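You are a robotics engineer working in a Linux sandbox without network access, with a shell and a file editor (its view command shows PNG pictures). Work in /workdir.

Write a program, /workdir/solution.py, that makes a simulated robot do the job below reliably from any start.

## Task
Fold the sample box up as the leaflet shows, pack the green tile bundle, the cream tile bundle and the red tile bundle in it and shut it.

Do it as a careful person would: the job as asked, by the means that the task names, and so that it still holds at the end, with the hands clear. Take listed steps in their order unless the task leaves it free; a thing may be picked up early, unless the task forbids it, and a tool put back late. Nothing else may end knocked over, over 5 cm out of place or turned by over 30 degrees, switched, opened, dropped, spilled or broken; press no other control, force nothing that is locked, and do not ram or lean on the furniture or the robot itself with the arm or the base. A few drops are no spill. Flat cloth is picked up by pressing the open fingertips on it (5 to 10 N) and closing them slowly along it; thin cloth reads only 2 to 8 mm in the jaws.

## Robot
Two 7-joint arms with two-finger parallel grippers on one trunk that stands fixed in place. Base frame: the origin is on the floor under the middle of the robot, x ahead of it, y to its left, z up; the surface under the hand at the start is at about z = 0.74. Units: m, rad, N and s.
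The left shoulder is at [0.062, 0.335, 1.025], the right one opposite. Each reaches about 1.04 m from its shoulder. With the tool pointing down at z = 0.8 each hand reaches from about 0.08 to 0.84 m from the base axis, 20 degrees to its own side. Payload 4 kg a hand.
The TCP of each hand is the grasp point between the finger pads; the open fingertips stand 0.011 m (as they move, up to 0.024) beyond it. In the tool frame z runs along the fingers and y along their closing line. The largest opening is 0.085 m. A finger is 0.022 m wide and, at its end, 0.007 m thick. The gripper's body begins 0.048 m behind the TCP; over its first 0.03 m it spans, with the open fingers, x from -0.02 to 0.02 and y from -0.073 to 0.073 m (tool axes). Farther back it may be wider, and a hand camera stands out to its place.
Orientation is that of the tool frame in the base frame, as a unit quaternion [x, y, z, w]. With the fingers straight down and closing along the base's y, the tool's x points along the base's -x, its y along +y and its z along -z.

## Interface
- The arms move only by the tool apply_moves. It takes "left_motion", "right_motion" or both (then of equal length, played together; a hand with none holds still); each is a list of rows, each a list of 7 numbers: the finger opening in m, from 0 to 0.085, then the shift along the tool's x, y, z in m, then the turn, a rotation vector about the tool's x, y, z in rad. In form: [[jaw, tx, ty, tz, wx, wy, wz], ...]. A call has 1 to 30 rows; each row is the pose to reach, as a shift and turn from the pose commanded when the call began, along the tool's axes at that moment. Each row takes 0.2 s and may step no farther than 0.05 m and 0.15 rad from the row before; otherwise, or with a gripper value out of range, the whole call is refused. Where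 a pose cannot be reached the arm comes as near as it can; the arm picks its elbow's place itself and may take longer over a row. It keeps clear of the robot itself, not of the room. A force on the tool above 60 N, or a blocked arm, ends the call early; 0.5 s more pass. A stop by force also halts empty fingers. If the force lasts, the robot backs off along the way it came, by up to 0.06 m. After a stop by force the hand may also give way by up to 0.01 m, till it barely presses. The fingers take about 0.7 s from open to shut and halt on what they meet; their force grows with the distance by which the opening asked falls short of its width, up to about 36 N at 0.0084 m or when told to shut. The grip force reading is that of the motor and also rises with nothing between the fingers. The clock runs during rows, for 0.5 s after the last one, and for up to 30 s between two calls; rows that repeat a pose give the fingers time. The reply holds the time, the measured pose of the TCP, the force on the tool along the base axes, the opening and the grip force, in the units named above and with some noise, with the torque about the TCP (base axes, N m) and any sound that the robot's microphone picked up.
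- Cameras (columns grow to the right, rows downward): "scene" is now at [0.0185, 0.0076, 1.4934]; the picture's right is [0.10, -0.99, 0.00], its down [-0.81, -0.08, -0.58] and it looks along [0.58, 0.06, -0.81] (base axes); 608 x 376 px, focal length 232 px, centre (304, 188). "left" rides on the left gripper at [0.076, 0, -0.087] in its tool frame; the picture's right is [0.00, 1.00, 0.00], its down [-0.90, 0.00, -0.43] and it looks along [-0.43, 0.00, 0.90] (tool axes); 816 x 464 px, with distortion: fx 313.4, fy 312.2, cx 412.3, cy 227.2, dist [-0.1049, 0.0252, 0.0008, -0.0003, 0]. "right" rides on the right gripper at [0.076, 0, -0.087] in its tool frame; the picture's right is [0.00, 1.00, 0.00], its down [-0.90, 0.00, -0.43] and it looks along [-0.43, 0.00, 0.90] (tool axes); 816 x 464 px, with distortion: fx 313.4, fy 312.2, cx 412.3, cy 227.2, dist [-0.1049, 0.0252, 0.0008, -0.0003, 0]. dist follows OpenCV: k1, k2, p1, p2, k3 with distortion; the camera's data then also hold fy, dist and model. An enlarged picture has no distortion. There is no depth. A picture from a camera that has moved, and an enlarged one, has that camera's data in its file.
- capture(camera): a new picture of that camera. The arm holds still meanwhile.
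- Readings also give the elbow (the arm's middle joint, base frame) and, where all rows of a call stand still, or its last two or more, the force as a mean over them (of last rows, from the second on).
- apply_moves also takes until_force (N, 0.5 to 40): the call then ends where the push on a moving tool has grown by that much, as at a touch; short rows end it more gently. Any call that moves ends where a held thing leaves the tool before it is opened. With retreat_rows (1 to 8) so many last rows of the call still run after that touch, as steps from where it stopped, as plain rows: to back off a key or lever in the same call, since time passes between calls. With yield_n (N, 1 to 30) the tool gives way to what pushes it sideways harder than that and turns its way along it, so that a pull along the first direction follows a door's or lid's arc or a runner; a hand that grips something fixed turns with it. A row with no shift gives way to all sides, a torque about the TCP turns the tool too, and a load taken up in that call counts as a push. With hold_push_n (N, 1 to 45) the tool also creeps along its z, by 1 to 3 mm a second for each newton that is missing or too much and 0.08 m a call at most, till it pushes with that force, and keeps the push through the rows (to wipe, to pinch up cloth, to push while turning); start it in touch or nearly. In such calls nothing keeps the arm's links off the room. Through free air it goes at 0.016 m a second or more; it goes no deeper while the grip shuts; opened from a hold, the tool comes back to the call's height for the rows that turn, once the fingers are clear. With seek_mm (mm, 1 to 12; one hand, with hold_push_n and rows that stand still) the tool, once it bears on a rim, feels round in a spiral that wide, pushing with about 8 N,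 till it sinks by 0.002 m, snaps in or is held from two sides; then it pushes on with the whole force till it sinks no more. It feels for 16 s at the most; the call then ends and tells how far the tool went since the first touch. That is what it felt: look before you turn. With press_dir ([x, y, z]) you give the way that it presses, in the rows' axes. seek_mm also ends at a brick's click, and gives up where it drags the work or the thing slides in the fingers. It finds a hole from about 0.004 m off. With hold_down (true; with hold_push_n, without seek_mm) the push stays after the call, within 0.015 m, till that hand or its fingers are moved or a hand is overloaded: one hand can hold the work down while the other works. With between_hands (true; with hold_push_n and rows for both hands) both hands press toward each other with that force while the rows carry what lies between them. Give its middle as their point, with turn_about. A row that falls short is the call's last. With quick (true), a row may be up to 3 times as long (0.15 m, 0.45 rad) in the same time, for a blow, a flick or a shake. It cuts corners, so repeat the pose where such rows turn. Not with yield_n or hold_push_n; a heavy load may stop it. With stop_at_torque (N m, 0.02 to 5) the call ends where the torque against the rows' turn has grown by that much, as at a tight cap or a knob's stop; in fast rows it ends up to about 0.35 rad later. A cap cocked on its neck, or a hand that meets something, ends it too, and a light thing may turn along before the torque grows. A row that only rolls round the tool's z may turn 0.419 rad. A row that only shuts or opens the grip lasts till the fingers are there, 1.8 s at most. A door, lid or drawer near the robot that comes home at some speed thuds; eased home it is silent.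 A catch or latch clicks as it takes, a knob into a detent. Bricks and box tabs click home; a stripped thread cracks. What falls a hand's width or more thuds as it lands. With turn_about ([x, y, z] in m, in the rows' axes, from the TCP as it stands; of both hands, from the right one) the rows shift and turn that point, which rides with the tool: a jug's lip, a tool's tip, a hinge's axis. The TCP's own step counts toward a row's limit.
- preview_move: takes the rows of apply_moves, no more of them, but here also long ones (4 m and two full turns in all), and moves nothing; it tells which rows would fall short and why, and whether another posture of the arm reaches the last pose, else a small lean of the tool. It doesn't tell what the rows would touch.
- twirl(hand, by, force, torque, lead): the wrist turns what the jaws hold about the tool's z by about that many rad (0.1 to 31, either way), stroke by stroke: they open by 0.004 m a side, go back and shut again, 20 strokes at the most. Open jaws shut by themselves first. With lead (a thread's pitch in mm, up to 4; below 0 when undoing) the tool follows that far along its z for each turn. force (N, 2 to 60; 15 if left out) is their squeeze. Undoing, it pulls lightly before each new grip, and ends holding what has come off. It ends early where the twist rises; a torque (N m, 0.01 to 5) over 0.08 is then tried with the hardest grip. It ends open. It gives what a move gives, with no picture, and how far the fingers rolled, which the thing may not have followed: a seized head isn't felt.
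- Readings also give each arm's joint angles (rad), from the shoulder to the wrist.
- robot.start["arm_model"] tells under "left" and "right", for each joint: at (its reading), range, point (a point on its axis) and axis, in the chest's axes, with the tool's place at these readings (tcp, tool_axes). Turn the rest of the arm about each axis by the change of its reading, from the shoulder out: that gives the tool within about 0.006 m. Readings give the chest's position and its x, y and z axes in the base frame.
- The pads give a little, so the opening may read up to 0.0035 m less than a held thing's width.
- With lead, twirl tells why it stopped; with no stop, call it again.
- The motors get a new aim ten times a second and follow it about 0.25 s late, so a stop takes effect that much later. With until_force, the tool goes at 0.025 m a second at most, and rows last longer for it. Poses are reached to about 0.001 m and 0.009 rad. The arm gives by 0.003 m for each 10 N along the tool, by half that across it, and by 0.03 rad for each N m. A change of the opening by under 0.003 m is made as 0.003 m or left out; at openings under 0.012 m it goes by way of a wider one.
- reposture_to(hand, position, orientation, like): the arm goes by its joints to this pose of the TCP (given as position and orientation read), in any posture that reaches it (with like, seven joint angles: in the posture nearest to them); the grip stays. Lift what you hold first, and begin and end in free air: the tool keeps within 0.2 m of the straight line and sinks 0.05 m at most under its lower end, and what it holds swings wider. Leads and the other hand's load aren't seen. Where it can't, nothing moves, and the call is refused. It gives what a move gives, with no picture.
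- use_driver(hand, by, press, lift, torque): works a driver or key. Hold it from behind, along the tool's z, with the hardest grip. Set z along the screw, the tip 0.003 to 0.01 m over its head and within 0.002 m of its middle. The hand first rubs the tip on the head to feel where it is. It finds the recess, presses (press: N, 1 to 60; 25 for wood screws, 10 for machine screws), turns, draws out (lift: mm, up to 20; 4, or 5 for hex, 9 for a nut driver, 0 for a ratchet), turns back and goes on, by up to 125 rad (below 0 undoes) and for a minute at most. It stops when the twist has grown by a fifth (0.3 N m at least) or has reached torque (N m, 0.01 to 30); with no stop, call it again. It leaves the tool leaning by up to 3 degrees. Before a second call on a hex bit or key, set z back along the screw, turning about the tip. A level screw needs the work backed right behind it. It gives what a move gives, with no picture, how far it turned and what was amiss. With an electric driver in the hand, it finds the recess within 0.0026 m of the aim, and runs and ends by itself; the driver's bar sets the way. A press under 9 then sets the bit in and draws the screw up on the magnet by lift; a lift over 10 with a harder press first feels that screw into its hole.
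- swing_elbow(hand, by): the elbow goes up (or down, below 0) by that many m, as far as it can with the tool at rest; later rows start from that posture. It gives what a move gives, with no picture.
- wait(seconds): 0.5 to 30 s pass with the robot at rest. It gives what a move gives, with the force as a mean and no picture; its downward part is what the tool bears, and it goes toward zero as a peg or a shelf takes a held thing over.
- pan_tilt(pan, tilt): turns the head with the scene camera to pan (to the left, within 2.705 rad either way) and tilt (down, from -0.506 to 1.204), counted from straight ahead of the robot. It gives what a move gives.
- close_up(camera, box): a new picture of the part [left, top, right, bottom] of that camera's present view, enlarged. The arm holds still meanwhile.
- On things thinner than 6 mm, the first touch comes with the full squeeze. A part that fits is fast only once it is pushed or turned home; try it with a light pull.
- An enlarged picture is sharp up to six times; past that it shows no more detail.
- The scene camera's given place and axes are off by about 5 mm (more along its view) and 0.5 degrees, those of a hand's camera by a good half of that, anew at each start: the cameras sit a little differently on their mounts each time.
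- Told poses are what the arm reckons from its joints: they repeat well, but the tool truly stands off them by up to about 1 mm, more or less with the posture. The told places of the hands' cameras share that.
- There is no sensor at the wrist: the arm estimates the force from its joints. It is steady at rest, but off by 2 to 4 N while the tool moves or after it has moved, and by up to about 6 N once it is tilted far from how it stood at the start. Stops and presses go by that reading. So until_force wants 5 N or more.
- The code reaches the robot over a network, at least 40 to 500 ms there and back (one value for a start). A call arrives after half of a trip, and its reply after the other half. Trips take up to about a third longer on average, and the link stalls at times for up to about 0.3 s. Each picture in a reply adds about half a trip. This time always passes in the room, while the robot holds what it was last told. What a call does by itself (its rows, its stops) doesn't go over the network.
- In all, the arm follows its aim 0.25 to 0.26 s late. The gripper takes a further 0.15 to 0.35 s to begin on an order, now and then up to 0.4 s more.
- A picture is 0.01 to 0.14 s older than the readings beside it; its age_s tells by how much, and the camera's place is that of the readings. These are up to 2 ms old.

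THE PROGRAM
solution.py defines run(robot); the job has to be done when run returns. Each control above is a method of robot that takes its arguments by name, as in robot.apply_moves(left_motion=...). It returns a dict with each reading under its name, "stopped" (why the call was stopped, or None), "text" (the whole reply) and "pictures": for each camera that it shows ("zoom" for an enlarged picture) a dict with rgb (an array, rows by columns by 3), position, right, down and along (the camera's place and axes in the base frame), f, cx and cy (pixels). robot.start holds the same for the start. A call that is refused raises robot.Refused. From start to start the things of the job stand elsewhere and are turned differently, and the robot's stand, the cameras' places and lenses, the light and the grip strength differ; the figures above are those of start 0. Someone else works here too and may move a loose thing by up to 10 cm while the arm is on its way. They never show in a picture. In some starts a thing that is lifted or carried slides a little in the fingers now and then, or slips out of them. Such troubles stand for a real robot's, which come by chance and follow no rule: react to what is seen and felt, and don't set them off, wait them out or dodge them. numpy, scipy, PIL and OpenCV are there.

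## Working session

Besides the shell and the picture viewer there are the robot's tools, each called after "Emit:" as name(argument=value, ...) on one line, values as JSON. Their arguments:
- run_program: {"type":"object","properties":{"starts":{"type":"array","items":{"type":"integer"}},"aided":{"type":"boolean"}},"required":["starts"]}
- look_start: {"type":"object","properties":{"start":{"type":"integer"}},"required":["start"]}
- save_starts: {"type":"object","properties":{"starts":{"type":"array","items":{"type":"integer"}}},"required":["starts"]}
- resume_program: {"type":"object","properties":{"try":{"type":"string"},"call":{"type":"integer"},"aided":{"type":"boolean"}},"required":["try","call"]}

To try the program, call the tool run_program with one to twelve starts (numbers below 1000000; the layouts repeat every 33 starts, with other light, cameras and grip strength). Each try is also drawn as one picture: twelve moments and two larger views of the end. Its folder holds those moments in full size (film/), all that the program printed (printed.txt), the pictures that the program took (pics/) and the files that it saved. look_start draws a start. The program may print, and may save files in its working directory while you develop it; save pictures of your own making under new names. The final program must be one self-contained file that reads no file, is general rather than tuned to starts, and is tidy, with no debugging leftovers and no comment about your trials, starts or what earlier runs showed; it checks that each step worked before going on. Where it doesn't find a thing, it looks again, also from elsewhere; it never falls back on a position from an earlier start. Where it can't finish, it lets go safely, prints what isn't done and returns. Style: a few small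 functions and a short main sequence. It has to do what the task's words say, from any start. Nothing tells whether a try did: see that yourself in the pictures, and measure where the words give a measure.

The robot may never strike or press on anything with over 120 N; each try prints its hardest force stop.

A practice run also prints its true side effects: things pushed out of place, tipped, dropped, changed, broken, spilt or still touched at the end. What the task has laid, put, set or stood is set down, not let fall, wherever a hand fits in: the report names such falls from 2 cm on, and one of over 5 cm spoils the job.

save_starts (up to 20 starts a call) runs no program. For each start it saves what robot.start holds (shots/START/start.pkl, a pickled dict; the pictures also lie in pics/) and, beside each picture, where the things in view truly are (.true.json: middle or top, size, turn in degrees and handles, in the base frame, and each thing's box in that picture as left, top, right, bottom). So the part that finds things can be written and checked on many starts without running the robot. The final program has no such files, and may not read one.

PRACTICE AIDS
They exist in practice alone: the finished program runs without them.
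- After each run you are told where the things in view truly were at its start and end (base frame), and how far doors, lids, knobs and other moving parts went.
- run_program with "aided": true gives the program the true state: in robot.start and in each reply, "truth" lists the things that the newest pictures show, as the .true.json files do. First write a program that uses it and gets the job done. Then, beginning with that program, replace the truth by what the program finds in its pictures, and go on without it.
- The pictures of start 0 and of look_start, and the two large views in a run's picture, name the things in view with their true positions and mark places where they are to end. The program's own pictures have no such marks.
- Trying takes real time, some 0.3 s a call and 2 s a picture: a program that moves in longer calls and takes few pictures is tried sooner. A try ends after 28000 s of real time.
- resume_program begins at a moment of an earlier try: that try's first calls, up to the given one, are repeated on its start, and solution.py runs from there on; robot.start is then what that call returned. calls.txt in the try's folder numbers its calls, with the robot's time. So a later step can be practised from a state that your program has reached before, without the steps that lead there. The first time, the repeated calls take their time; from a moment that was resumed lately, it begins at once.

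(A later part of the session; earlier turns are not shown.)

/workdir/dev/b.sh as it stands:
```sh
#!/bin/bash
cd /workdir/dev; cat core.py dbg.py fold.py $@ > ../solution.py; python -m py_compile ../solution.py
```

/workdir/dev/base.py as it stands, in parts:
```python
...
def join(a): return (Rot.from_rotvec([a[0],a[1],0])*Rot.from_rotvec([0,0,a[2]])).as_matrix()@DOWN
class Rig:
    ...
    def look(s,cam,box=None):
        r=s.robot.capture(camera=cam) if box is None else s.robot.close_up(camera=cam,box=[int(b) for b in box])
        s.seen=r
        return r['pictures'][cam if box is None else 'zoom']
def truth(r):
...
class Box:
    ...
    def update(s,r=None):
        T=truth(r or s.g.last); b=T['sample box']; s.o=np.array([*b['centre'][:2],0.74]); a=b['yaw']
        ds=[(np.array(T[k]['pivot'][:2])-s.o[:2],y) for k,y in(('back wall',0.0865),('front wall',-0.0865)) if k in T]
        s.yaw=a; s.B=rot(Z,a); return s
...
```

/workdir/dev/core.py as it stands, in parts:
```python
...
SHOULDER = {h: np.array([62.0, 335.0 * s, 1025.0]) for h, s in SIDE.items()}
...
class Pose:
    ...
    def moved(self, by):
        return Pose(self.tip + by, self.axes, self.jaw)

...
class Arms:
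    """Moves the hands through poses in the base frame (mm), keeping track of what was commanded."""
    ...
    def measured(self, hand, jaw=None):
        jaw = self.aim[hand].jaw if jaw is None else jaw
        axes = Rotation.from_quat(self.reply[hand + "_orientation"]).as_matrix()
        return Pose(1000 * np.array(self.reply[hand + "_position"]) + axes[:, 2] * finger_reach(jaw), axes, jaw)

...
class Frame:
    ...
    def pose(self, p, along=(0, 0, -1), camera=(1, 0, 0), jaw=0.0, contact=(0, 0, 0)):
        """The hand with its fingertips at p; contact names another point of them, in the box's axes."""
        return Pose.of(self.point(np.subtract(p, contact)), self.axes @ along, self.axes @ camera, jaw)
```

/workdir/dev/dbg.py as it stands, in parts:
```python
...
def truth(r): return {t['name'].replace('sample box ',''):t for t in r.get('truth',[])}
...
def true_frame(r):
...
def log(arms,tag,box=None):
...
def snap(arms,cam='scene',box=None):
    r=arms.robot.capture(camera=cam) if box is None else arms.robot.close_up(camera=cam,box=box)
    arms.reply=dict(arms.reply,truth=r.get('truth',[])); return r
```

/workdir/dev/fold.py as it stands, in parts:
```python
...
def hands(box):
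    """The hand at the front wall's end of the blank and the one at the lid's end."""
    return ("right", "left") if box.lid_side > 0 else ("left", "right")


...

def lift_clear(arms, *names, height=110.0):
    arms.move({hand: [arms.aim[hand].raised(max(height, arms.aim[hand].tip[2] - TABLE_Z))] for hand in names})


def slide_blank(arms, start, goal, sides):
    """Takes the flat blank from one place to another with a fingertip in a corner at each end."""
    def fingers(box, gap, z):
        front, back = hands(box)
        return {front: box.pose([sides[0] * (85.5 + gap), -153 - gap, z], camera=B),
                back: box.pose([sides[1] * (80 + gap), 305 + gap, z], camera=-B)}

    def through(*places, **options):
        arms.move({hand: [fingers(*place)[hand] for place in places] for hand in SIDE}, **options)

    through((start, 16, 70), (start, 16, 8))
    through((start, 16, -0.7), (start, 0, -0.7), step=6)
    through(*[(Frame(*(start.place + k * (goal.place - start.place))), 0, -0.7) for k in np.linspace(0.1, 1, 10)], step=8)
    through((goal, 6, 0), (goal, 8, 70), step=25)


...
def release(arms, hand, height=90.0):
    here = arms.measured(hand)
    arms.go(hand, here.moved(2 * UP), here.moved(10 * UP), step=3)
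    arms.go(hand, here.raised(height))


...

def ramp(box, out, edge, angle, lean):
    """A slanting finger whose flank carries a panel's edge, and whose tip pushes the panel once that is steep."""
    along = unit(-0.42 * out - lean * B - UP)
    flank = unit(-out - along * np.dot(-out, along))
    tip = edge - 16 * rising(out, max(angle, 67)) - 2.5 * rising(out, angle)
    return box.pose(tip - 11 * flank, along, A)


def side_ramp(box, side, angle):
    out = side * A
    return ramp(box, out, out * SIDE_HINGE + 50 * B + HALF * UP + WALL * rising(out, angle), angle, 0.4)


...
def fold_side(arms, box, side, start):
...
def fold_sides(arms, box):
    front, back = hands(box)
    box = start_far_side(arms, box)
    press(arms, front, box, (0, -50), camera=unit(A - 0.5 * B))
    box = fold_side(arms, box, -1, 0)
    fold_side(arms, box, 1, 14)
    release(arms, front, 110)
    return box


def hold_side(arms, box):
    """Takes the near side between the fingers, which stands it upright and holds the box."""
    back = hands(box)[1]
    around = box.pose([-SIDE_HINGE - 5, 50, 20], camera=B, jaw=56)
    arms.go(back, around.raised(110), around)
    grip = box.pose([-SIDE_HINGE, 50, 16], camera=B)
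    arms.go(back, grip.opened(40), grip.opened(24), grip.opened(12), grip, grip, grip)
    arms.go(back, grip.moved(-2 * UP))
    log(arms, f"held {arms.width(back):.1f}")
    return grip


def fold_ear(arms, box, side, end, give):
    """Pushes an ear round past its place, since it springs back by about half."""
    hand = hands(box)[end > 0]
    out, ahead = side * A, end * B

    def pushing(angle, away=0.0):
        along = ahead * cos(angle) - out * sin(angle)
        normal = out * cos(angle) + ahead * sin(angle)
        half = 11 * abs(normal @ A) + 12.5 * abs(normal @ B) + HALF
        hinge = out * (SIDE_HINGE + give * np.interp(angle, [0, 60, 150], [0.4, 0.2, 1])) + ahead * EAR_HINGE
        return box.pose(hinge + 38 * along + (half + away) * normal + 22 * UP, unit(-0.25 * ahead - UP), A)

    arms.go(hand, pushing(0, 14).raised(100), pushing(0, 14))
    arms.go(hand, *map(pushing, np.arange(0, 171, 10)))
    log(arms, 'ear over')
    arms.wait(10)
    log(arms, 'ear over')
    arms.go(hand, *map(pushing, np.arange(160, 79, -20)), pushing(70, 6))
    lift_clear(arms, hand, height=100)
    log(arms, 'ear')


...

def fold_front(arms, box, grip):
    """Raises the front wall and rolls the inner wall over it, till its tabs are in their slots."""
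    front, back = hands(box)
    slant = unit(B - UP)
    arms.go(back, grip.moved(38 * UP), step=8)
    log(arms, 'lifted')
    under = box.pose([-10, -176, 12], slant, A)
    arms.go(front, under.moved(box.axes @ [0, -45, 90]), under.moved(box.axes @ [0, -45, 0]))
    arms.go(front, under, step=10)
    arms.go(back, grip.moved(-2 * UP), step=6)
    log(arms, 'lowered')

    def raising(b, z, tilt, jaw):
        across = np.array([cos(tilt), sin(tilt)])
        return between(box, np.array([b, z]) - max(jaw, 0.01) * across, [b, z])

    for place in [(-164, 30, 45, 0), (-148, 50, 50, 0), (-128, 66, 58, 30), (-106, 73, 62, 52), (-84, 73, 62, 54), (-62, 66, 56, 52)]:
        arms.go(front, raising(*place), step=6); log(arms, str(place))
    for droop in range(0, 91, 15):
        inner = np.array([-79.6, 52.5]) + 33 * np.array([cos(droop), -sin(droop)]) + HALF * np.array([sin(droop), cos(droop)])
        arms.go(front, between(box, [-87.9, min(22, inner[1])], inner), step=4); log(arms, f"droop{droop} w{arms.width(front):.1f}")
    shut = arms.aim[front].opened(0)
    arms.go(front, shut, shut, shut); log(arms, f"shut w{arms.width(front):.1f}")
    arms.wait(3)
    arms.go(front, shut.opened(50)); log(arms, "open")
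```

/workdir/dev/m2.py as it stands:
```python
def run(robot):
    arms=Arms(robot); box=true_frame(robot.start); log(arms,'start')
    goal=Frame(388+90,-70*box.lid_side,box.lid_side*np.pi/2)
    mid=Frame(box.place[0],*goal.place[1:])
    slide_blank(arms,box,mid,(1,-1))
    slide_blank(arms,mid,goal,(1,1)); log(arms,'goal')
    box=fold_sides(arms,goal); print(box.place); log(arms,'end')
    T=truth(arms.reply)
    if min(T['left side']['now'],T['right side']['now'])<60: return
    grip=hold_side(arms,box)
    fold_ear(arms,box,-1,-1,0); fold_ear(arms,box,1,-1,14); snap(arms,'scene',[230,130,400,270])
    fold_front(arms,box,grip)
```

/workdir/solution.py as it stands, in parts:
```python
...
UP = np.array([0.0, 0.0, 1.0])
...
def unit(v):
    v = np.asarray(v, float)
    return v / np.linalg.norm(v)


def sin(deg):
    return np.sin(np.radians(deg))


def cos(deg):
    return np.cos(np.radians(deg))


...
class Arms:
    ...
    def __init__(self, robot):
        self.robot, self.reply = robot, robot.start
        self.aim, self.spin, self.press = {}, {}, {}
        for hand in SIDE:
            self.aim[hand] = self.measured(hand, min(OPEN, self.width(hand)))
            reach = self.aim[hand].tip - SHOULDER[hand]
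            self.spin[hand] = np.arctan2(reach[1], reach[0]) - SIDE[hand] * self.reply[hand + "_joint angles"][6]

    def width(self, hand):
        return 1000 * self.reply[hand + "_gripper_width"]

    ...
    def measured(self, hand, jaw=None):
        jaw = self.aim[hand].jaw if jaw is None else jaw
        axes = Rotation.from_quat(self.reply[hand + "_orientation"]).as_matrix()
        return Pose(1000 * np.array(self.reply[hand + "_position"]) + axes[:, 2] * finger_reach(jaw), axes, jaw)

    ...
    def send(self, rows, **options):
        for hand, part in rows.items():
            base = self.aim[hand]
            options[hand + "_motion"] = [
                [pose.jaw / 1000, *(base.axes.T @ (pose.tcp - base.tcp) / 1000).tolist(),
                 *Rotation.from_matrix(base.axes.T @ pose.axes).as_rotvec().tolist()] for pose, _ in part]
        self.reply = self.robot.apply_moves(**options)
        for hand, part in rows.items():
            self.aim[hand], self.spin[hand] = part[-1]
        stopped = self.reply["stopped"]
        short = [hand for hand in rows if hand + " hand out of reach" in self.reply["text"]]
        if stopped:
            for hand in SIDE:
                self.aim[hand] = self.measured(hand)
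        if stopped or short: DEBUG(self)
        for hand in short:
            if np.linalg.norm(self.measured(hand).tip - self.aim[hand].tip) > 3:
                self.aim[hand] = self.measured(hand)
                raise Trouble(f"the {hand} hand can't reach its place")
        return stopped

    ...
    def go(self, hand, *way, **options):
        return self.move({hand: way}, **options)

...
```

Emit:
run_program(starts=[7], aided=true)

```text
start 7: the program crashed; ended at 98 s after 32 calls; force stops 0; side effects: sb box is still touched; picture: runs/021_start7/film.png
truly, at the start (base frame, m): sample box middle [0.57, 0.118, 0.741], turned 177.0 degrees; green tile bundle middle [0.436, 0.445, 0.749], turned -169.0 degrees; sample box inside top [0.57, 0.116, 0.743], turned 177.0 degrees; cream tile bundle middle [0.699, 0.339, 0.749], turned 15.0 degrees; red tile bundle middle [0.713, -0.296, 0.749], turned 161.0 degrees; sample box lid middle [0.558, -0.101, 0.741], turned to 0.0 degrees (shut 90.0, open 0.0); sample box right lid wing middle [0.461, -0.099, 0.741], turned to 0.0 degrees (shut 90.0, open 0.0); sample box lid flap middle [0.552, -0.204, 0.741], turned to 0.0 degrees (shut 90.0, open 0.0); sample box left lid wing middle [0.654, -0.11, 0.741], turned to 0.0 degrees (shut 90.0, open 0.0); sample box back wall middle [0.564, 0.006, 0.741], turned to -0.0 degrees (shut 90.0, open 0.0); sample box right back ear middle [0.457, 0.012, 0.741], turned to 0.0 degrees (shut 90.0, open 0.0); sample box left back ear middle [0.671, 0.0, 0.741], turned to 0.0 degrees (shut 90.0, open 0.0); sample box inner wall middle [0.579, 0.287, 0.741], turned to -0.0 degrees (shut 90.0, open 0.0); sample box right front ear middle [0.469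, 0.236, 0.741], turned to -0.0 degrees (shut 90.0, open 0.0); sample box wall top middle [0.578, 0.259, 0.741], turned to -0.0 degrees (shut 90.0, open 0.0); sample box front wall middle [0.576, 0.23, 0.741], turned to -0.0 degrees (shut 90.0, open 0.0)
truly, at the end (base frame, m): sample box middle [0.482, 0.073, 0.741], turned 180.0 degrees; green tile bundle middle [0.436, 0.445, 0.749], turned -169.0 degrees; sample box inside top [0.482, 0.071, 0.743], turned 180.0 degrees; cream tile bundle middle [0.699, 0.339, 0.749], turned 15.0 degrees; red tile bundle middle [0.713, -0.296, 0.749], turned 161.0 degrees; sample box front wall middle [0.483, 0.185, 0.742], turned to 0.3 degrees (shut 90.0, open 0.0); sample box right side middle [0.397, 0.073, 0.767], turned to 81.4 degrees (shut 90.0, open 0.0); sample box wall top middle [0.483, 0.214, 0.742], turned to -0.0 degrees (shut 90.0, open 0.0); sample box right front ear middle [0.397, 0.186, 0.767], turned to -0.9 degrees (shut 90.0, open 0.0); sample box left side middle [0.588, 0.072, 0.751], turned to 22.2 degrees (shut 90.0, open 0.0); sample box inner wall middle [0.483, 0.242, 0.742], turned to 0.0 degrees (shut 90.0, open 0.0); sample box left front ear middle [0.588, 0.185, 0.752], turned to 1.3 degrees (shut 90.0, open 0.0); sample box left back ear middle [0.587, -0.04, 0.751], turned to 0.1 degrees (shut 90.0, open 0.0); sample box back wall middle [0.482, -0.04, 0.742], turned to 0.5 degrees (shut 90.0, open 0.0); sample box right back ear middle [0.396, -0.039, 0.767], turned to -0.9 degrees (shut 90.0, open 0.0); sample box left lid wing middle [0.578, -0.151, 0.742], turned to 1.4 degrees (shut 90.0, open 0.0)
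truly, parts that move: sample box lid turns from 90 (shut) to 0 (open) degrees: 0 at the start, -0.6 to 0.1 on the way, -0.6 at the end; sample box right lid wing turns from 90 (shut) to 0 (open) degrees: 0 at the start, 0 to 0 on the way, 0 at the end; sample box lid flap turns from 90 (shut) to 0 (open) degrees: 0 at the start, 0 to 0 on the way, 0 at the end; sample box left lid wing turns from 90 (shut) to 0 (open) degrees: 0 at the start, 0 to 1.4 on the way, 1.4 at the end; sample box back wall turns from 90 (shut) to 0 (open) degrees: -0 at the start, -0 to 15.1 on the way, 0.5 at the end; sample box right back ear turns from 90 (shut) to 0 (open) degrees: 0 at the start, -4.5 to 0 on the way, -0.9 at the end; sample box left back ear turns from 90 (shut) to 0 (open) degrees: 0 at the start, 0 to 0.1 on the way, 0.1 at the end; sample box inner wall turns from 90 (shut) to 0 (open) degrees: -0 at the start, -0 to -0 on the way, 0 at the end
0 start:  @(570,118,-93.3) Fl[0 0 0] Fr[0 0 0]
26 goal:  @(479,72,-90.5) Fl[0 0 0] Fr[ 0 -1  0]
32 pressed:  @(479,72,-90.7) Fl[ 0  1 15] Fr[ 0 -1 -1]
feel 1.0 -1.82 [-3.3  1.3 -0.8]
[478.7  70.   -1.6]
43 up: BW=15 FW=2 LFE=2 LS=54 RS=8 @(515,73,-92.5) tilt 56 Fl[ 0  1 19] Fr[-2  0  1]
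51 down: BW=5 FW=3 LS=17 @(483,71,-90.3) tilt 17 Fl[ 0  0 15] Fr[ 0 -1  1]
55 released: LS=22 @(481,72,-91.0) Fl[ 0  0 -1] Fr[0 0 1]
feel 1.0 0.82 [ 0.2 -1.3  2.2]
feel 4.0 3.72 [ 0.7 -1.4  1.6]
feel 7.0 4.77 [-2.1 -2.1  2.3]
72 over: LS=22 RBE=-2 RFE=-2 RS=136 @(482,72,-90.3) Fl[ 1 -1 19] Fr[-3 -2  9]
92 side: LS=22 RS=81 @(482,73,-90.3) Fl[ 1 -1 20] Fr[0 1 2]
   ! 98 right hand out of reach, approached as far as the arm can: row 7 (row 7: joint 4 at its end (1 is at the shoulder); short by 0.004 m and 0.017 rad)
Traceback (most recent call last):
  File "solution.py", line 423, in run
    box=fold_sides(arms,goal); print(box.place); log(arms,'end')
  File "solution.py", line 347, in fold_sides
    fold_side(arms, box, 1, 14)
    ~~~~~~~~~^^^^^^^^^^^^^^^^^^
  File "solution.py", line 328, in fold_side
    arms.go(back, ready.raised(110), ready.raised(30))
    ~~~~~~~^^^^^^^^^^^^^^^^^^^^^^^^^^^^^^^^^^^^^^^^^^^
  File "solution.py", line 158, in go
    return self.move({hand: way}, **options)
           ~~~~~~~~~^^^^^^^^^^^^^^^^^^^^^^^^
  File "solution.py", line 151, in move
    stopped = self.send({hand: part[first:last] for hand, part in rows.items()}, **options)
  File "solution.py", line 137, in send
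    raise Trouble(f"the {hand} hand can't reach its place")
<run_path>.Trouble: the right hand can't reach its place
```

```bash
cd /workdir; cat > dev/fake.py <<'E'
# ideal stand-in for the robot: checks reach and clearances of planned moves
import numpy as np, inspect, collections
from scipy.spatial.transform import Rotation as Rot
from scipy.spatial import cKDTree
def reach(j): return np.sqrt(57.5**2-(j/2-5.5)**2)-33.2
def boxpts(x,y,z,d=7):
    g=[np.linspace(a,b,max(2,int((b-a)/d)+1)) for a,b in(x,y,z)]
    P=np.stack(np.meshgrid(*g,indexing='ij'),-1); m=np.ones(P.shape[:3],bool); m[1:-1,1:-1,1:-1]=False
    return P[m]
def cyl(r,z0,z1):
    a=np.linspace(0,2*np.pi,24,endpoint=False); return np.array([[r*np.cos(t),r*np.sin(t),z] for t in a for z in np.arange(z0,z1+1,12)])
BODY=np.vstack([boxpts((-19.5,19.5),(-64,64),(-80,-62)),boxpts((-55,0),(-20,20),(-126,-83)),boxpts((62,100),(-22,22),(-121,-81)),boxpts((0,85),(-45,45),(-181,-146)),cyl(38,-94,-50),cyl(45,-350,-94)])
def grip(j):
    t=reach(j); h=j/2; out=[BODY]
    for s in(1,-1):
        parts=[boxpts((-11,11),(h,h+6.5),(t-7,t),4),boxpts((-11,11),(h,h+12.5),(t-37,t-7),5)]
        for k in np.linspace(0,1,4): parts.append(boxpts((-14.5,14.5),(h,h+12.5+19.5*k),(t-37-11*k-.1,t-37-11*k)))
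        for k in np.linspace(0,1,7):
            z=(t-48)+k*(-65-(t-48)); y=(h+32)+k*(64-h-32); parts.append(boxpts((-19.5,19.5),(max(0,y-30),y),(z-.1,z)))
        out.append(np.vstack(parts)*[1,s,1])
    return np.vstack(out)
SH={'left':np.array([62,335,1025.]),'right':np.array([62,-335,1025.])}
class Fake:
    class Refused(Exception): pass
    def __init__(s):
        R=Rot.from_quat([0,1,0,0]).as_matrix()
        s.p={'left':np.array([521,348,1010.]),'right':np.array([527,-133,976.])}; s.R={'left':R,'right':R}; s.j={'left':85,'right':85}
        s.t=0; s.rec=[]; s.start=s.reply(); s.calls=0
    def reply(s):
        r={'time_s':s.t,'stopped':None,'text':'','pictures':{}}
        for h in s.p:
            r.update({h+'_position':s.p[h]/1000,h+'_orientation':Rot.from_matrix(s.R[h]).as_quat(),h+'_gripper_width':s.j[h]/1000,h+'_force':[0,0,0],h+'_joint angles':[0]*6+[-2.8 if h=='left' else 2.45]})
        return r
    def wait(s,seconds): s.t+=seconds; return s.reply()
    def apply_moves(s,left_motion=None,right_motion=None,**kw):
        tag=[f.function for f in inspect.stack(0) if f.function not in('apply_moves','send','move','go','through','lift_clear','<module>','release','press')][0]
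        M={h:m for h,m in(('left',left_motion),('right',right_motion)) if m}; base={h:(s.p[h],s.R[h]) for h in M}; s.calls+=1
        for i in range(len(next(iter(M.values())))):
            for h,m in M.items():
                r=np.array(m[i]); p=base[h][0]+base[h][1]@r[1:4]*1000; R=base[h][1]@Rot.from_rotvec(r[4:]).as_matrix()
                assert np.linalg.norm(p-s.p[h])<=50 and Rot.from_matrix(s.R[h].T@R).magnitude()<=0.15 and 0<=r[0]<=0.085,(tag,r)
                s.p[h],s.R[h],s.j[h]=p,R,r[0]*1000
            s.t+=0.2; s.rec.append((tag,{h:(s.p[h],s.R[h],s.j[h]) for h in s.p},list(M)))
        s.t+=0.8; return s.reply()
    def report(s,every=1):
        out=collections.OrderedDict(); last=None; n=0
        for tag,st,moving in s.rec[::every]:
            if tag!=last: n+=1; last=tag
            o=out.setdefault((n,tag),dict(lo=999,hi=0,mast=999,j6=0,gap=999,low=999,j7=0))
            P={h:p+grip(j)@R.T for h,(p,R,j) in st.items()}
            for h in moving:
                p,R,j=st[h]; w=p-310*R[:,2]; v=w-SH[h]; d=np.linalg.norm(v); u=v/d
                o['lo']=min(o['lo'],d); o['hi']=max(o['hi'],d); o['mast']=min(o['mast'],np.hypot(*w[:2]))
                k=(421**2-314**2+d*d)/(2*d); up=np.array([0,0,1])-u*u[2]; e=SH[h]+u*k+up/np.linalg.norm(up)*np.sqrt(max(0,421**2-k*k))
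                f=(w-e)/np.linalg.norm(w-e); o['j6']=max(o['j6'],np.degrees(np.arccos(f@R[:,2])))
                x0=f-R[:,2]*(f@R[:,2]); o['j7']=max(o['j7'],np.degrees(np.arccos(np.clip(x0@R[:,0]/np.linalg.norm(x0),-1,1))))
                o['low']=min(o['low'],(P[h][(P[h]-p)@R[:,2]<reach(j)-36][:,2]).min()-740)
            o['gap']=min(o['gap'],cKDTree(P['left']).query(P['right'],distance_upper_bound=300)[0].min())
        for (n,tag),o in out.items():
            bad=o['lo']<255 or o['hi']>725 or o['mast']<165 or o['j6']>112 or o['gap']<12 or o['low']<8 or o['j7']>165
            print('  !' if bad else '   ',f'{tag:16}',' '.join(f'{k}={v:.0f}' for k,v in o.items()))
def load():
    g={}; exec(open('/workdir/solution.py').read(),g)
    g['log']=lambda *a,**k:None; g['snap']=lambda *a,**k:None; g['print']=lambda *a,**k:None
    def feel(arms,hand,pose,way,reach=14): arms.go(hand,pose); return -2.5 if reach==14 else 3.5
    g['feel']=feel
    return g
E
cat > dev/chk.py <<'E'
import sys; sys.path.insert(0,'/workdir/dev')
from fake import *
g=load()
for edge in(328,438):
    r=Fake(); arms=g['Arms'](r); goal=g['Frame'](edge+90,70,-np.pi/2)
    g['slide_blank'](arms,goal,goal,(1,1))
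    box=g['fold_sides'](arms,goal); grip_=g['hold_side'](arms,box)
    g['fold_ear'](arms,box,-1,-1,0); g['fold_ear'](arms,box,1,-1,14); g['fold_front'](arms,box,grip_)
    print(edge,r.t,r.calls); r.report(2)
E
python - <<'E'
s=open('/workdir/dev/fold.py').read()
s=s.replace("def ramp(box, out, edge, angle, lean):","def ramp(box, out, edge, angle):")
s=s.replace("along = unit(-0.42 * out - lean * B - UP)","slant, lean = (0.42, 0.42) if out @ A < 0 else (0.2, 0.62)\n    along = unit(-slant * out - lean * B - UP)")
s=s.replace("max(angle, 67)","max(angle, 90 - np.degrees(np.arctan(slant)))").replace("angle, 0.4)","angle)")
open('/workdir/dev/fold.py','w').write(s)
E
dev/b.sh m2.py; python dev/chk.py
```

```text
328 189.7999999999995 62
  ! slide_blank      lo=450 hi=561 mast=545 j6=72 gap=258 low=36 j7=171
  ! start_far_side   lo=252 hi=528 mast=177 j6=51 gap=133 low=31 j7=166
  ! feel             lo=257 hi=257 mast=191 j6=38 gap=155 low=5 j7=126
  ! start_far_side   lo=249 hi=531 mast=172 j6=53 gap=92 low=5 j7=175
    fold_sides       lo=415 hi=469 mast=433 j6=46 gap=106 low=31 j7=58
  ! fold_side        lo=250 hi=606 mast=174 j6=65 gap=34 low=5 j7=175
    fold_sides       lo=414 hi=441 mast=432 j6=46 gap=77 low=30 j7=58
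  ! hold_side        lo=453 hi=542 mast=332 j6=55 gap=8 low=51 j7=143
  ! fold_ear         lo=263 hi=494 mast=409 j6=48 gap=3 low=55 j7=49
    fold_front       lo=356 hi=459 mast=337 j6=64 gap=44 low=20 j7=142
438 189.7999999999995 62
  ! slide_blank      lo=546 hi=588 mast=554 j6=72 gap=258 low=36 j7=171
    start_far_side   lo=307 hi=626 mast=275 j6=65 gap=133 low=31 j7=155
  ! feel             lo=317 hi=317 mast=290 j6=27 gap=155 low=5 j7=131
  ! start_far_side   lo=303 hi=628 mast=270 j6=66 gap=91 low=5 j7=133
    fold_sides       lo=512 hi=563 mast=539 j6=57 gap=106 low=31 j7=51
  ! fold_side        lo=304 hi=710 mast=272 j6=84 gap=34 low=5 j7=136
    fold_sides       lo=510 hi=533 mast=538 j6=55 gap=77 low=30 j7=51
  ! hold_side        lo=527 hi=643 mast=442 j6=69 gap=8 low=51 j7=133
  ! fold_ear         lo=369 hi=599 mast=501 j6=61 gap=3 low=55 j7=25
    fold_front       lo=466 hi=532 mast=447 j6=70 gap=44 low=20 j7=133
```

```bash
cd /workdir; python - <<'E'
s=open('/workdir/dev/fold.py').read()
s=s.replace("    release(arms, front, 110)\n","    release(arms, front, 110)\n    arms.go(front, box.pose([0, -160, 110]))\n")
s=s.replace("50, 20], camera=B, jaw=56)","50, 22], unit(-0.25 * B - UP), B, 56)").replace("50, 16], camera=B)","50, 18], unit(-0.25 * B - UP), B)")
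s=s.replace("unit(-0.25 * ahead - UP)","unit(-0.35 * ahead - UP)")
open('/workdir/dev/fold.py','w').write(s)
E
dev/b.sh m2.py; python dev/chk.py | tail -3; sed -n 25,34p runs/021_start7/calls.txt | cut -c1-150
cat > dev/m3.py <<'E'
def run(robot):
    arms=Arms(robot); box=true_frame(robot.start); front,back=hands(box)
    arms.aim[front]=box.pose([0,-50,2.8],-UP,unit(A-0.5*B)); t=arms.aim[front]
    arms.aim[front]=t.moved(12*(0.37*unit((SHOULDER[front]-t.tip)*[1,1,0])-UP)); arms.aim[back]=arms.measured(back,0)
    fold_side(arms,box,1,14); release(arms,front,110); arms.go(front, box.pose([0, -160, 110]))
    log(arms,'end'); T=truth(arms.reply)
    if min(T['left side']['now'],T['right side']['now'])<60: return
    grip=hold_side(arms,box)
    fold_ear(arms,box,-1,-1,0); fold_ear(arms,box,1,-1,14); snap(arms,'scene',[230,130,400,270])
    fold_front(arms,box,grip)
E
```

```text
    hold_side        lo=475 hi=638 mast=446 j6=68 gap=123 low=48 j7=110
    fold_ear         lo=371 hi=588 mast=517 j6=56 gap=45 low=53 j7=34
    fold_front       lo=467 hi=507 mast=451 j6=71 gap=57 low=20 j7=110
25 63.7 s apply_moves
26 70.5 s apply_moves
27 72.4 s apply_moves
28 88.2 s wait
29 90.5 s apply_moves
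30 92.5 s apply_moves
31 94.2 s apply_moves
32 97.7 s apply_moves
```

Emit:
run_program(starts=[7], aided=true)

```text
start 7: the program ran to its end; ended at 225 s after 77 calls; force stops 0; side effects: sb box right side is still touched; sb box inner is still touched; picture: runs/022_start7/film.png
truly, at the start (base frame, m): sample box middle [0.57, 0.118, 0.741], turned 177.0 degrees; green tile bundle middle [0.436, 0.445, 0.749], turned -169.0 degrees; sample box inside top [0.57, 0.116, 0.743], turned 177.0 degrees; cream tile bundle middle [0.699, 0.339, 0.749], turned 15.0 degrees; red tile bundle middle [0.713, -0.296, 0.749], turned 161.0 degrees; sample box lid middle [0.558, -0.101, 0.741], turned to 0.0 degrees (shut 90.0, open 0.0); sample box right lid wing middle [0.461, -0.099, 0.741], turned to 0.0 degrees (shut 90.0, open 0.0); sample box lid flap middle [0.552, -0.204, 0.741], turned to 0.0 degrees (shut 90.0, open 0.0); sample box left lid wing middle [0.654, -0.11, 0.741], turned to 0.0 degrees (shut 90.0, open 0.0); sample box back wall middle [0.564, 0.006, 0.741], turned to -0.0 degrees (shut 90.0, open 0.0); sample box right back ear middle [0.457, 0.012, 0.741], turned to 0.0 degrees (shut 90.0, open 0.0); sample box left back ear middle [0.671, 0.0, 0.741], turned to 0.0 degrees (shut 90.0, open 0.0); sample box inner wall middle [0.579, 0.287, 0.741], turned to -0.0 degrees (shut 90.0, open 0.0); sample box right front ear middle [0.469, 0.236, 0.741], turned to -0.0 degrees (shut 90.0, open 0.0); sample box wall top middle [0.578, 0.259, 0.741], turned to -0.0 degrees (shut 90.0, open 0.0); sample box front wall middle [0.576, 0.23, 0.741], turned to -0.0 degrees (shut 90.0, open 0.0)
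truly, at the end (base frame, m): sample box middle [0.48, 0.069, 0.741], turned 179.0 degrees; green tile bundle middle [0.436, 0.445, 0.749], turned -169.0 degrees; sample box inside top [0.48, 0.068, 0.743], turned 179.0 degrees; cream tile bundle middle [0.699, 0.339, 0.749], turned 15.0 degrees; red tile bundle middle [0.713, -0.296, 0.749], turned 161.0 degrees; sample box wall top middle [0.482, 0.159, 0.793], turned to 90.4 degrees (shut 90.0, open 0.0); sample box inner wall middle [0.481, 0.13, 0.794], turned to 5.0 degrees (shut 90.0, open 0.0); sample box front wall middle [0.482, 0.159, 0.767], turned to 83.1 degrees (shut 90.0, open 0.0); sample box right back ear middle [0.397, -0.041, 0.767], turned to -0.7 degrees (shut 90.0, open 0.0); sample box right side middle [0.399, 0.071, 0.767], turned to 89.8 degrees (shut 90.0, open 0.0); sample box right front ear middle [0.429, 0.154, 0.767], turned to 89.4 degrees (shut 90.0, open 0.0); sample box left front ear middle [0.537, 0.141, 0.768], turned to 112.4 degrees (shut 90.0, open 0.0); sample box back wall middle [0.479, -0.043, 0.741], turned to 0.0 degrees (shut 90.0, open 0.0); sample box left side middle [0.563, 0.068, 0.767], turned to 87.8 degrees (shut 90.0, open 0.0); sample box right lid wing middle [0.38, -0.152, 0.742], turned to 0.0 degrees (shut 90.0, open 0.0); sample box left back ear middle [0.562, -0.044, 0.767], turned to -1.0 degrees (shut 90.0, open 0.0)
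truly, parts that move: sample box lid turns from 90 (shut) to 0 (open) degrees: 0 at the start, -0.5 to 0.1 on the way, -0.5 at the end; sample box right lid wing turns from 90 (shut) to 0 (open) degrees: 0 at the start, 0 to 0 on the way, 0 at the end; sample box lid flap turns from 90 (shut) to 0 (open) degrees: 0 at the start, 0 to 0 on the way, 0 at the end; sample box left lid wing turns from 90 (shut) to 0 (open) degrees: 0 at the start, 0 to 1.4 on the way, 1.3 at the end; sample box back wall turns from 90 (shut) to 0 (open) degrees: -0 at the start, -1.5 to 14.9 on the way, 0 at the end; sample box right back ear turns from 90 (shut) to 0 (open) degrees: 0 at the start, -7.8 to 0 on the way, -0.7 at the end; sample box left back ear turns from 90 (shut) to 0 (open) degrees: 0 at the start, -3.1 to 0.1 on the way, -1 at the end; sample box inner wall turns from 90 (shut) to 0 (open) degrees: -0 at the start, -0 to 11.1 on the way, 5 at the end
 2 0]
111 over: LS=135 RS=82 @(481,71,-90.3) Fl[-2  0 19] Fr[7 1 7]
130 side: LS=81 RS=82 @(480,71,-90.5) Fl[-2  0 20] Fr[1 0 1]
[480.2  70.   -1.6]
136 end: LS=81 RS=82 @(480,71,-90.5) Fl[-1  0 -1] Fr[1 0 1]
144 held 2.9: LS=81 RS=90 @(480,72,-90.0) Fl[-1 -1  0] Fr[-1 -3  3]
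150 ear over: LS=81 RFE=167 RS=90 @(480,72,-90.0) Fl[ 0  0 -1] Fr[ 0 -2  4]
161 ear over: LS=81 RFE=166 RS=90 @(480,73,-89.7) Fl[ 0  0 -1] Fr[ 0 -1  3]
164 ear: LS=81 RFE=98 RS=90 @(480,72,-90.0) Fl[-1  0 -2] Fr[ 0 -1  3]
170 ear over: LFE=172 LS=62 RFE=98 RS=90 @(481,71,-90.7) Fl[-3  0  1] Fr[1 0 3]
181 ear over: LFE=172 LS=62 RFE=98 RS=90 @(481,71,-90.7) Fl[-3  0  0] Fr[ 1 -1  4]
184 ear: LFE=103 LS=65 RFE=98 RS=90 @(480,72,-90.0) Fl[-1 -1 -2] Fr[1 0 3]
186 lifted: LFE=103 LS=65 RFE=98 RS=78 @(478,72,-90.0) tilt 11 Fl[-1 -1 -1] Fr[ 0 -1  0]
192 lowered: FW=14 IW=7 LFE=103 LS=65 RFE=98 RS=90 WT=8 @(481,70,-91.2) Fl[-2  1 -4] Fr[ 1 -1  4]
194 (-164, 30, 45, 0): FW=25 IW=8 LFE=103 LS=65 RFE=98 RS=90 WT=9 @(481,69,-91.4) Fl[-2  1 -4] Fr[ 1 -1  4]
196 (-148, 50, 50, 0): FW=41 IW=7 LFE=103 LS=65 RFE=98 RS=90 WT=8 @(481,70,-91.0) Fl[-2  0 -4] Fr[ 0 -2  4]
197 (-128, 66, 58, 30): FW=58 IW=6 LFE=103 LS=65 RFE=98 RS=90 WT=7 @(480,70,-90.7) Fl[-2  0 -3] Fr[ 0 -1  5]
199 (-106, 73, 62, 52): FW=74 IW=5 LFE=103 LS=65 RFE=98 RS=90 WT=6 @(480,70,-90.7) Fl[-2  0 -3] Fr[ 0 -1  5]
201 (-84, 73, 62, 54): FW=91 IW=4 LFE=103 LS=65 RFE=98 RS=90 WT=6 @(480,70,-90.7) Fl[-2  0 -3] Fr[ 0 -1  5]
202 (-62, 66, 56, 52): FW=91 IW=11 LFE=107 LS=67 RFE=114 RS=90 WT=40 @(480,68,-91.2) Fl[-1  4  2] Fr[ 0 -4  7]
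205 droop0 w56.7: FW=91 IW=10 LFE=124 LS=78 RFE=112 RS=90 WT=68 @(480,68,-91.2) Fl[0 0 6] Fr[ 0 -4  6]
206 droop15 w52.5: FW=91 IW=8 LFE=133 LS=87 RFE=105 RS=90 WT=80 @(480,68,-91.2) Fl[-1 -4 10] Fr[ 1 -4  6]
208 droop30 w49.9: FW=89 IW=6 LFE=134 LS=92 RFE=98 RS=90 WT=88 @(480,68,-91.0) Fl[-2 -2 14] Fr[ 1 -3  4]
209 droop45 w49.9: FW=78 IW=8 LFE=123 LS=91 RFE=92 RS=90 WT=96 @(480,68,-91.0) Fl[-3  2 10] Fr[ 1 -3  5]
210 droop60 w49.9: FW=78 IW=7 LFE=118 LS=90 RFE=91 RS=90 WT=96 @(480,68,-91.0) Fl[-1  1  7] Fr[ 1 -3  5]
211 droop75 w49.9: FW=78 IW=7 LFE=118 LS=90 RFE=92 RS=90 WT=96 @(480,69,-91.0) Fl[1 0 8] Fr[ 1 -2  4]
212 droop90 w49.9: FW=74 IW=7 LFE=112 LS=89 RFE=89 RS=90 WT=96 @(480,69,-91.0) Fl[ 0 -1  7] Fr[ 1 -2  3]
219 shut w49.9: FW=74 IW=7 LFE=112 LS=89 RFE=89 RS=90 WT=96 @(480,69,-91.0) Fl[ 0 -1  6] Fr[ 1 -3  5]
225 open: FW=83 IW=5 LFE=112 LS=88 RFE=89 RS=90 WT=90 @(480,69,-91.0) Fl[0 0 3] Fr[1 0 2]
```

```bash
cd /workdir; cat runs/018_start7/printed.txt | cut -c1-260; echo; head -12 runs/022_start7/printed.txt | cut -c1-150; sed -n '36,66p' runs/022_start7/calls.txt | tr '\n' ';'
```

```text
   wait [-2.3 -0.3  3.1]
135 [56.3 49.5 31. ] RS=133 [-2.4 -0.5  3.1]   back RS=79 [ 1.7 -1.2  1.4] [0.469, 0.122, 0.741]
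135 [56.2 49.4 31. ] RS=133 [-3.   0.1  4.7]   back RS=79 [ 2.3 -0.6  2.5] [0.469, 0.122, 0.741]
135 [56.1 49.7 30.6] RS=134 [-2.3  0.5  2.7]   back RS=79 [ 3.2 -0.7  2.1] [0.469, 0.122, 0.741]
150 [51.5 49.6 26.1] RBE=-16 RFE=-16 RS=142 [-6.8 -3.1 11.3]   back RBE=-4 RFE=-4 RS=82 [ 1.9 -1.1  2.1] [0.469, 0.122, 0.741]
165 [48.8 49.3 21.9] RBE=-36 RFE=-36 RS=150 [-10.8  -4.5  22.1]   back RBE=-23 RFE=-25 RS=86 [ 2.5 -2.5  1.8] [0.469, 0.122, 0.741]
175 [46.8 49.1 18.3] RBE=-54 RFE=-62 RS=156 [-13.2  -5.4  27.5]   back RBE=-26 RFE=-29 RS=89 [ 1.6 -0.5  1.5] [0.469, 0.122, 0.741]
185 [46.6 49.6 18. ] RBE=-54 RFE=-64 RS=156 [-14.6  -9.9  38.9]   back RBE=-27 RFE=-32 RS=91 [ 0.9 -1.6  0.5] [0.469, 0.122, 0.741]
   wait [-14.7  -8.5  38.1]
185 [46.7 49.2 17.8] RBE=-54 RFE=-64 RS=156 [-15.5  -9.3  38.6]   back RBE=-30 RFE=-36 RS=94 [ 1.6 -0.1  1.6] [0.47, 0.122, 0.741]
RBE=-30 RFE=-36 RS=94
RBE=-30 RFE=-36 RS=94

0 start:  @(570,118,-93.3) Fl[0 0 0] Fr[0 0 0]
26 goal:  @(477,71,-91.0) Fl[-1  1  0] Fr[0 0 1]
32 pressed:  @(477,72,-91.0) Fl[-2  0 16] Fr[1 0 0]
feel 1.0 -3.32 [-5.4  0.4  1.2]
[477.2  70.   -1.6]
43 up: BW=15 FW=2 LFE=2 LS=54 RS=8 @(514,73,-92.5) tilt 55 Fl[-1  0 20] Fr[-2  1  0]
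52 down: BW=4 FW=2 LS=16 @(481,70,-90.3) tilt 16 Fl[-1 -1 16] Fr[ 0 -1  1]
56 released: LS=22 @(480,71,-90.7) Fl[ 0  1 -1] Fr[ 0 -1  1]
feel 1.0 1.25 [-0.5 -1.   0.9]
feel 4.0 3.91 [-0.2  0.1  1.3]
feel 7.0 5.96 [-1.1 -1.1  0.1]
feel 10.0 6.51 [-4.6 -1.3  0.6]
36 109.4 s apply_moves;37 110.6 s apply_moves;38 126.3 s wait;39 128.9 s apply_moves;40 130.2 s apply_moves;41 133.4 s apply_moves;42 134.8 s apply_moves;43 136.3 s apply_moves;44 140.1 s apply_moves;45 142.7 s apply_moves;46 143.7 s apply_moves;47 145.6 s apply_moves;48 150.0 s apply_moves;49 160.8 s wait;50 162.7 s apply_moves;51 163.9 s apply_moves;52 165.9 s apply_moves;53 170.3 s apply_moves;54 181.0 s wait;55 183.0 s apply_moves;56 184.2 s apply_moves;57 184.5 s close_up;58 186.4 s apply_moves;59 188.4 s apply_moves;60 190.2 s apply_moves;61 192.3 s apply_moves;62 193.9 s apply_moves;63 195.7 s apply_moves;64 197.1 s apply_moves;65 198.7 s apply_moves;66 200.7 s apply_moves;
```

View /workdir/runs/022_start7/film.png

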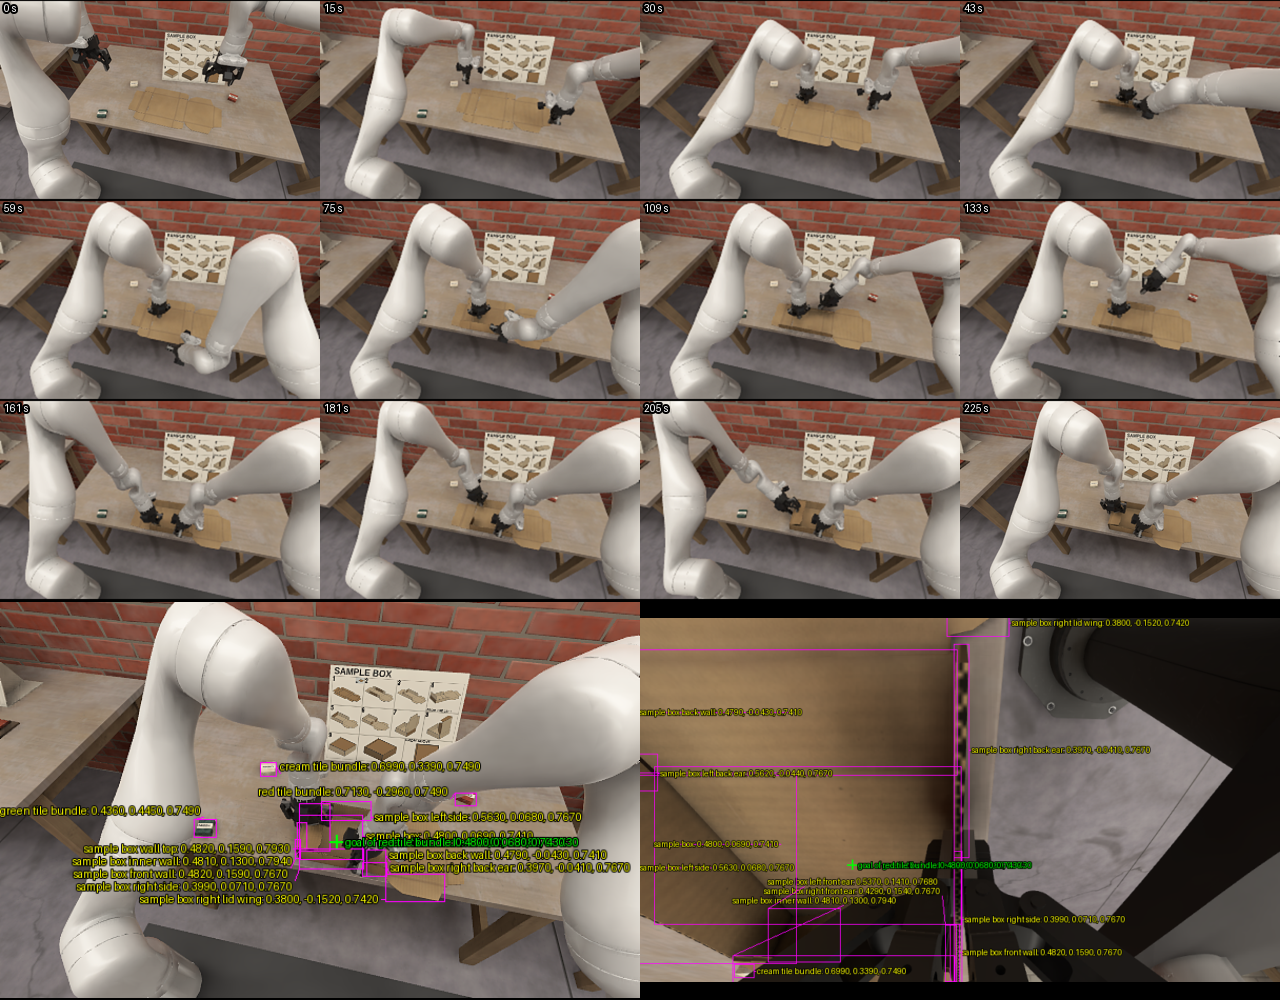

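```bash
cd /workdir; ls runs/022_start7/film runs/022_start7/pics; python - <<'E'
import cv2,glob,numpy as np
f=sorted(glob.glob('/workdir/runs/022_start7/film/*'))
ims=[cv2.imread(x) for x in f[-2:]]; print(ims[0].shape)
h,w=ims[0].shape[:2]
o=[cv2.resize(i[int(h*.42):int(h*.8),int(w*.36):int(w*.72)],None,fx=2.6,fy=2.6,interpolation=cv2.INTER_CUBIC) for i in ims]
cv2.imwrite('/tmp/a.png',np.hstack(o))
E
```

```text
runs/022_start7/film:
00_0s.png
01_15s.png
02_30s.png
03_43s.png
04_59s.png
05_75s.png
06_109s.png
07_133s.png
08_161s.png
09_181s.png
10_205s.png
11_225s.png

runs/022_start7/pics:
000_left.json
000_left.png
000_right.json
000_right.png
000_scene.json
000_scene.png
076_zoom.json
076_zoom.png
(400, 640, 3)
```

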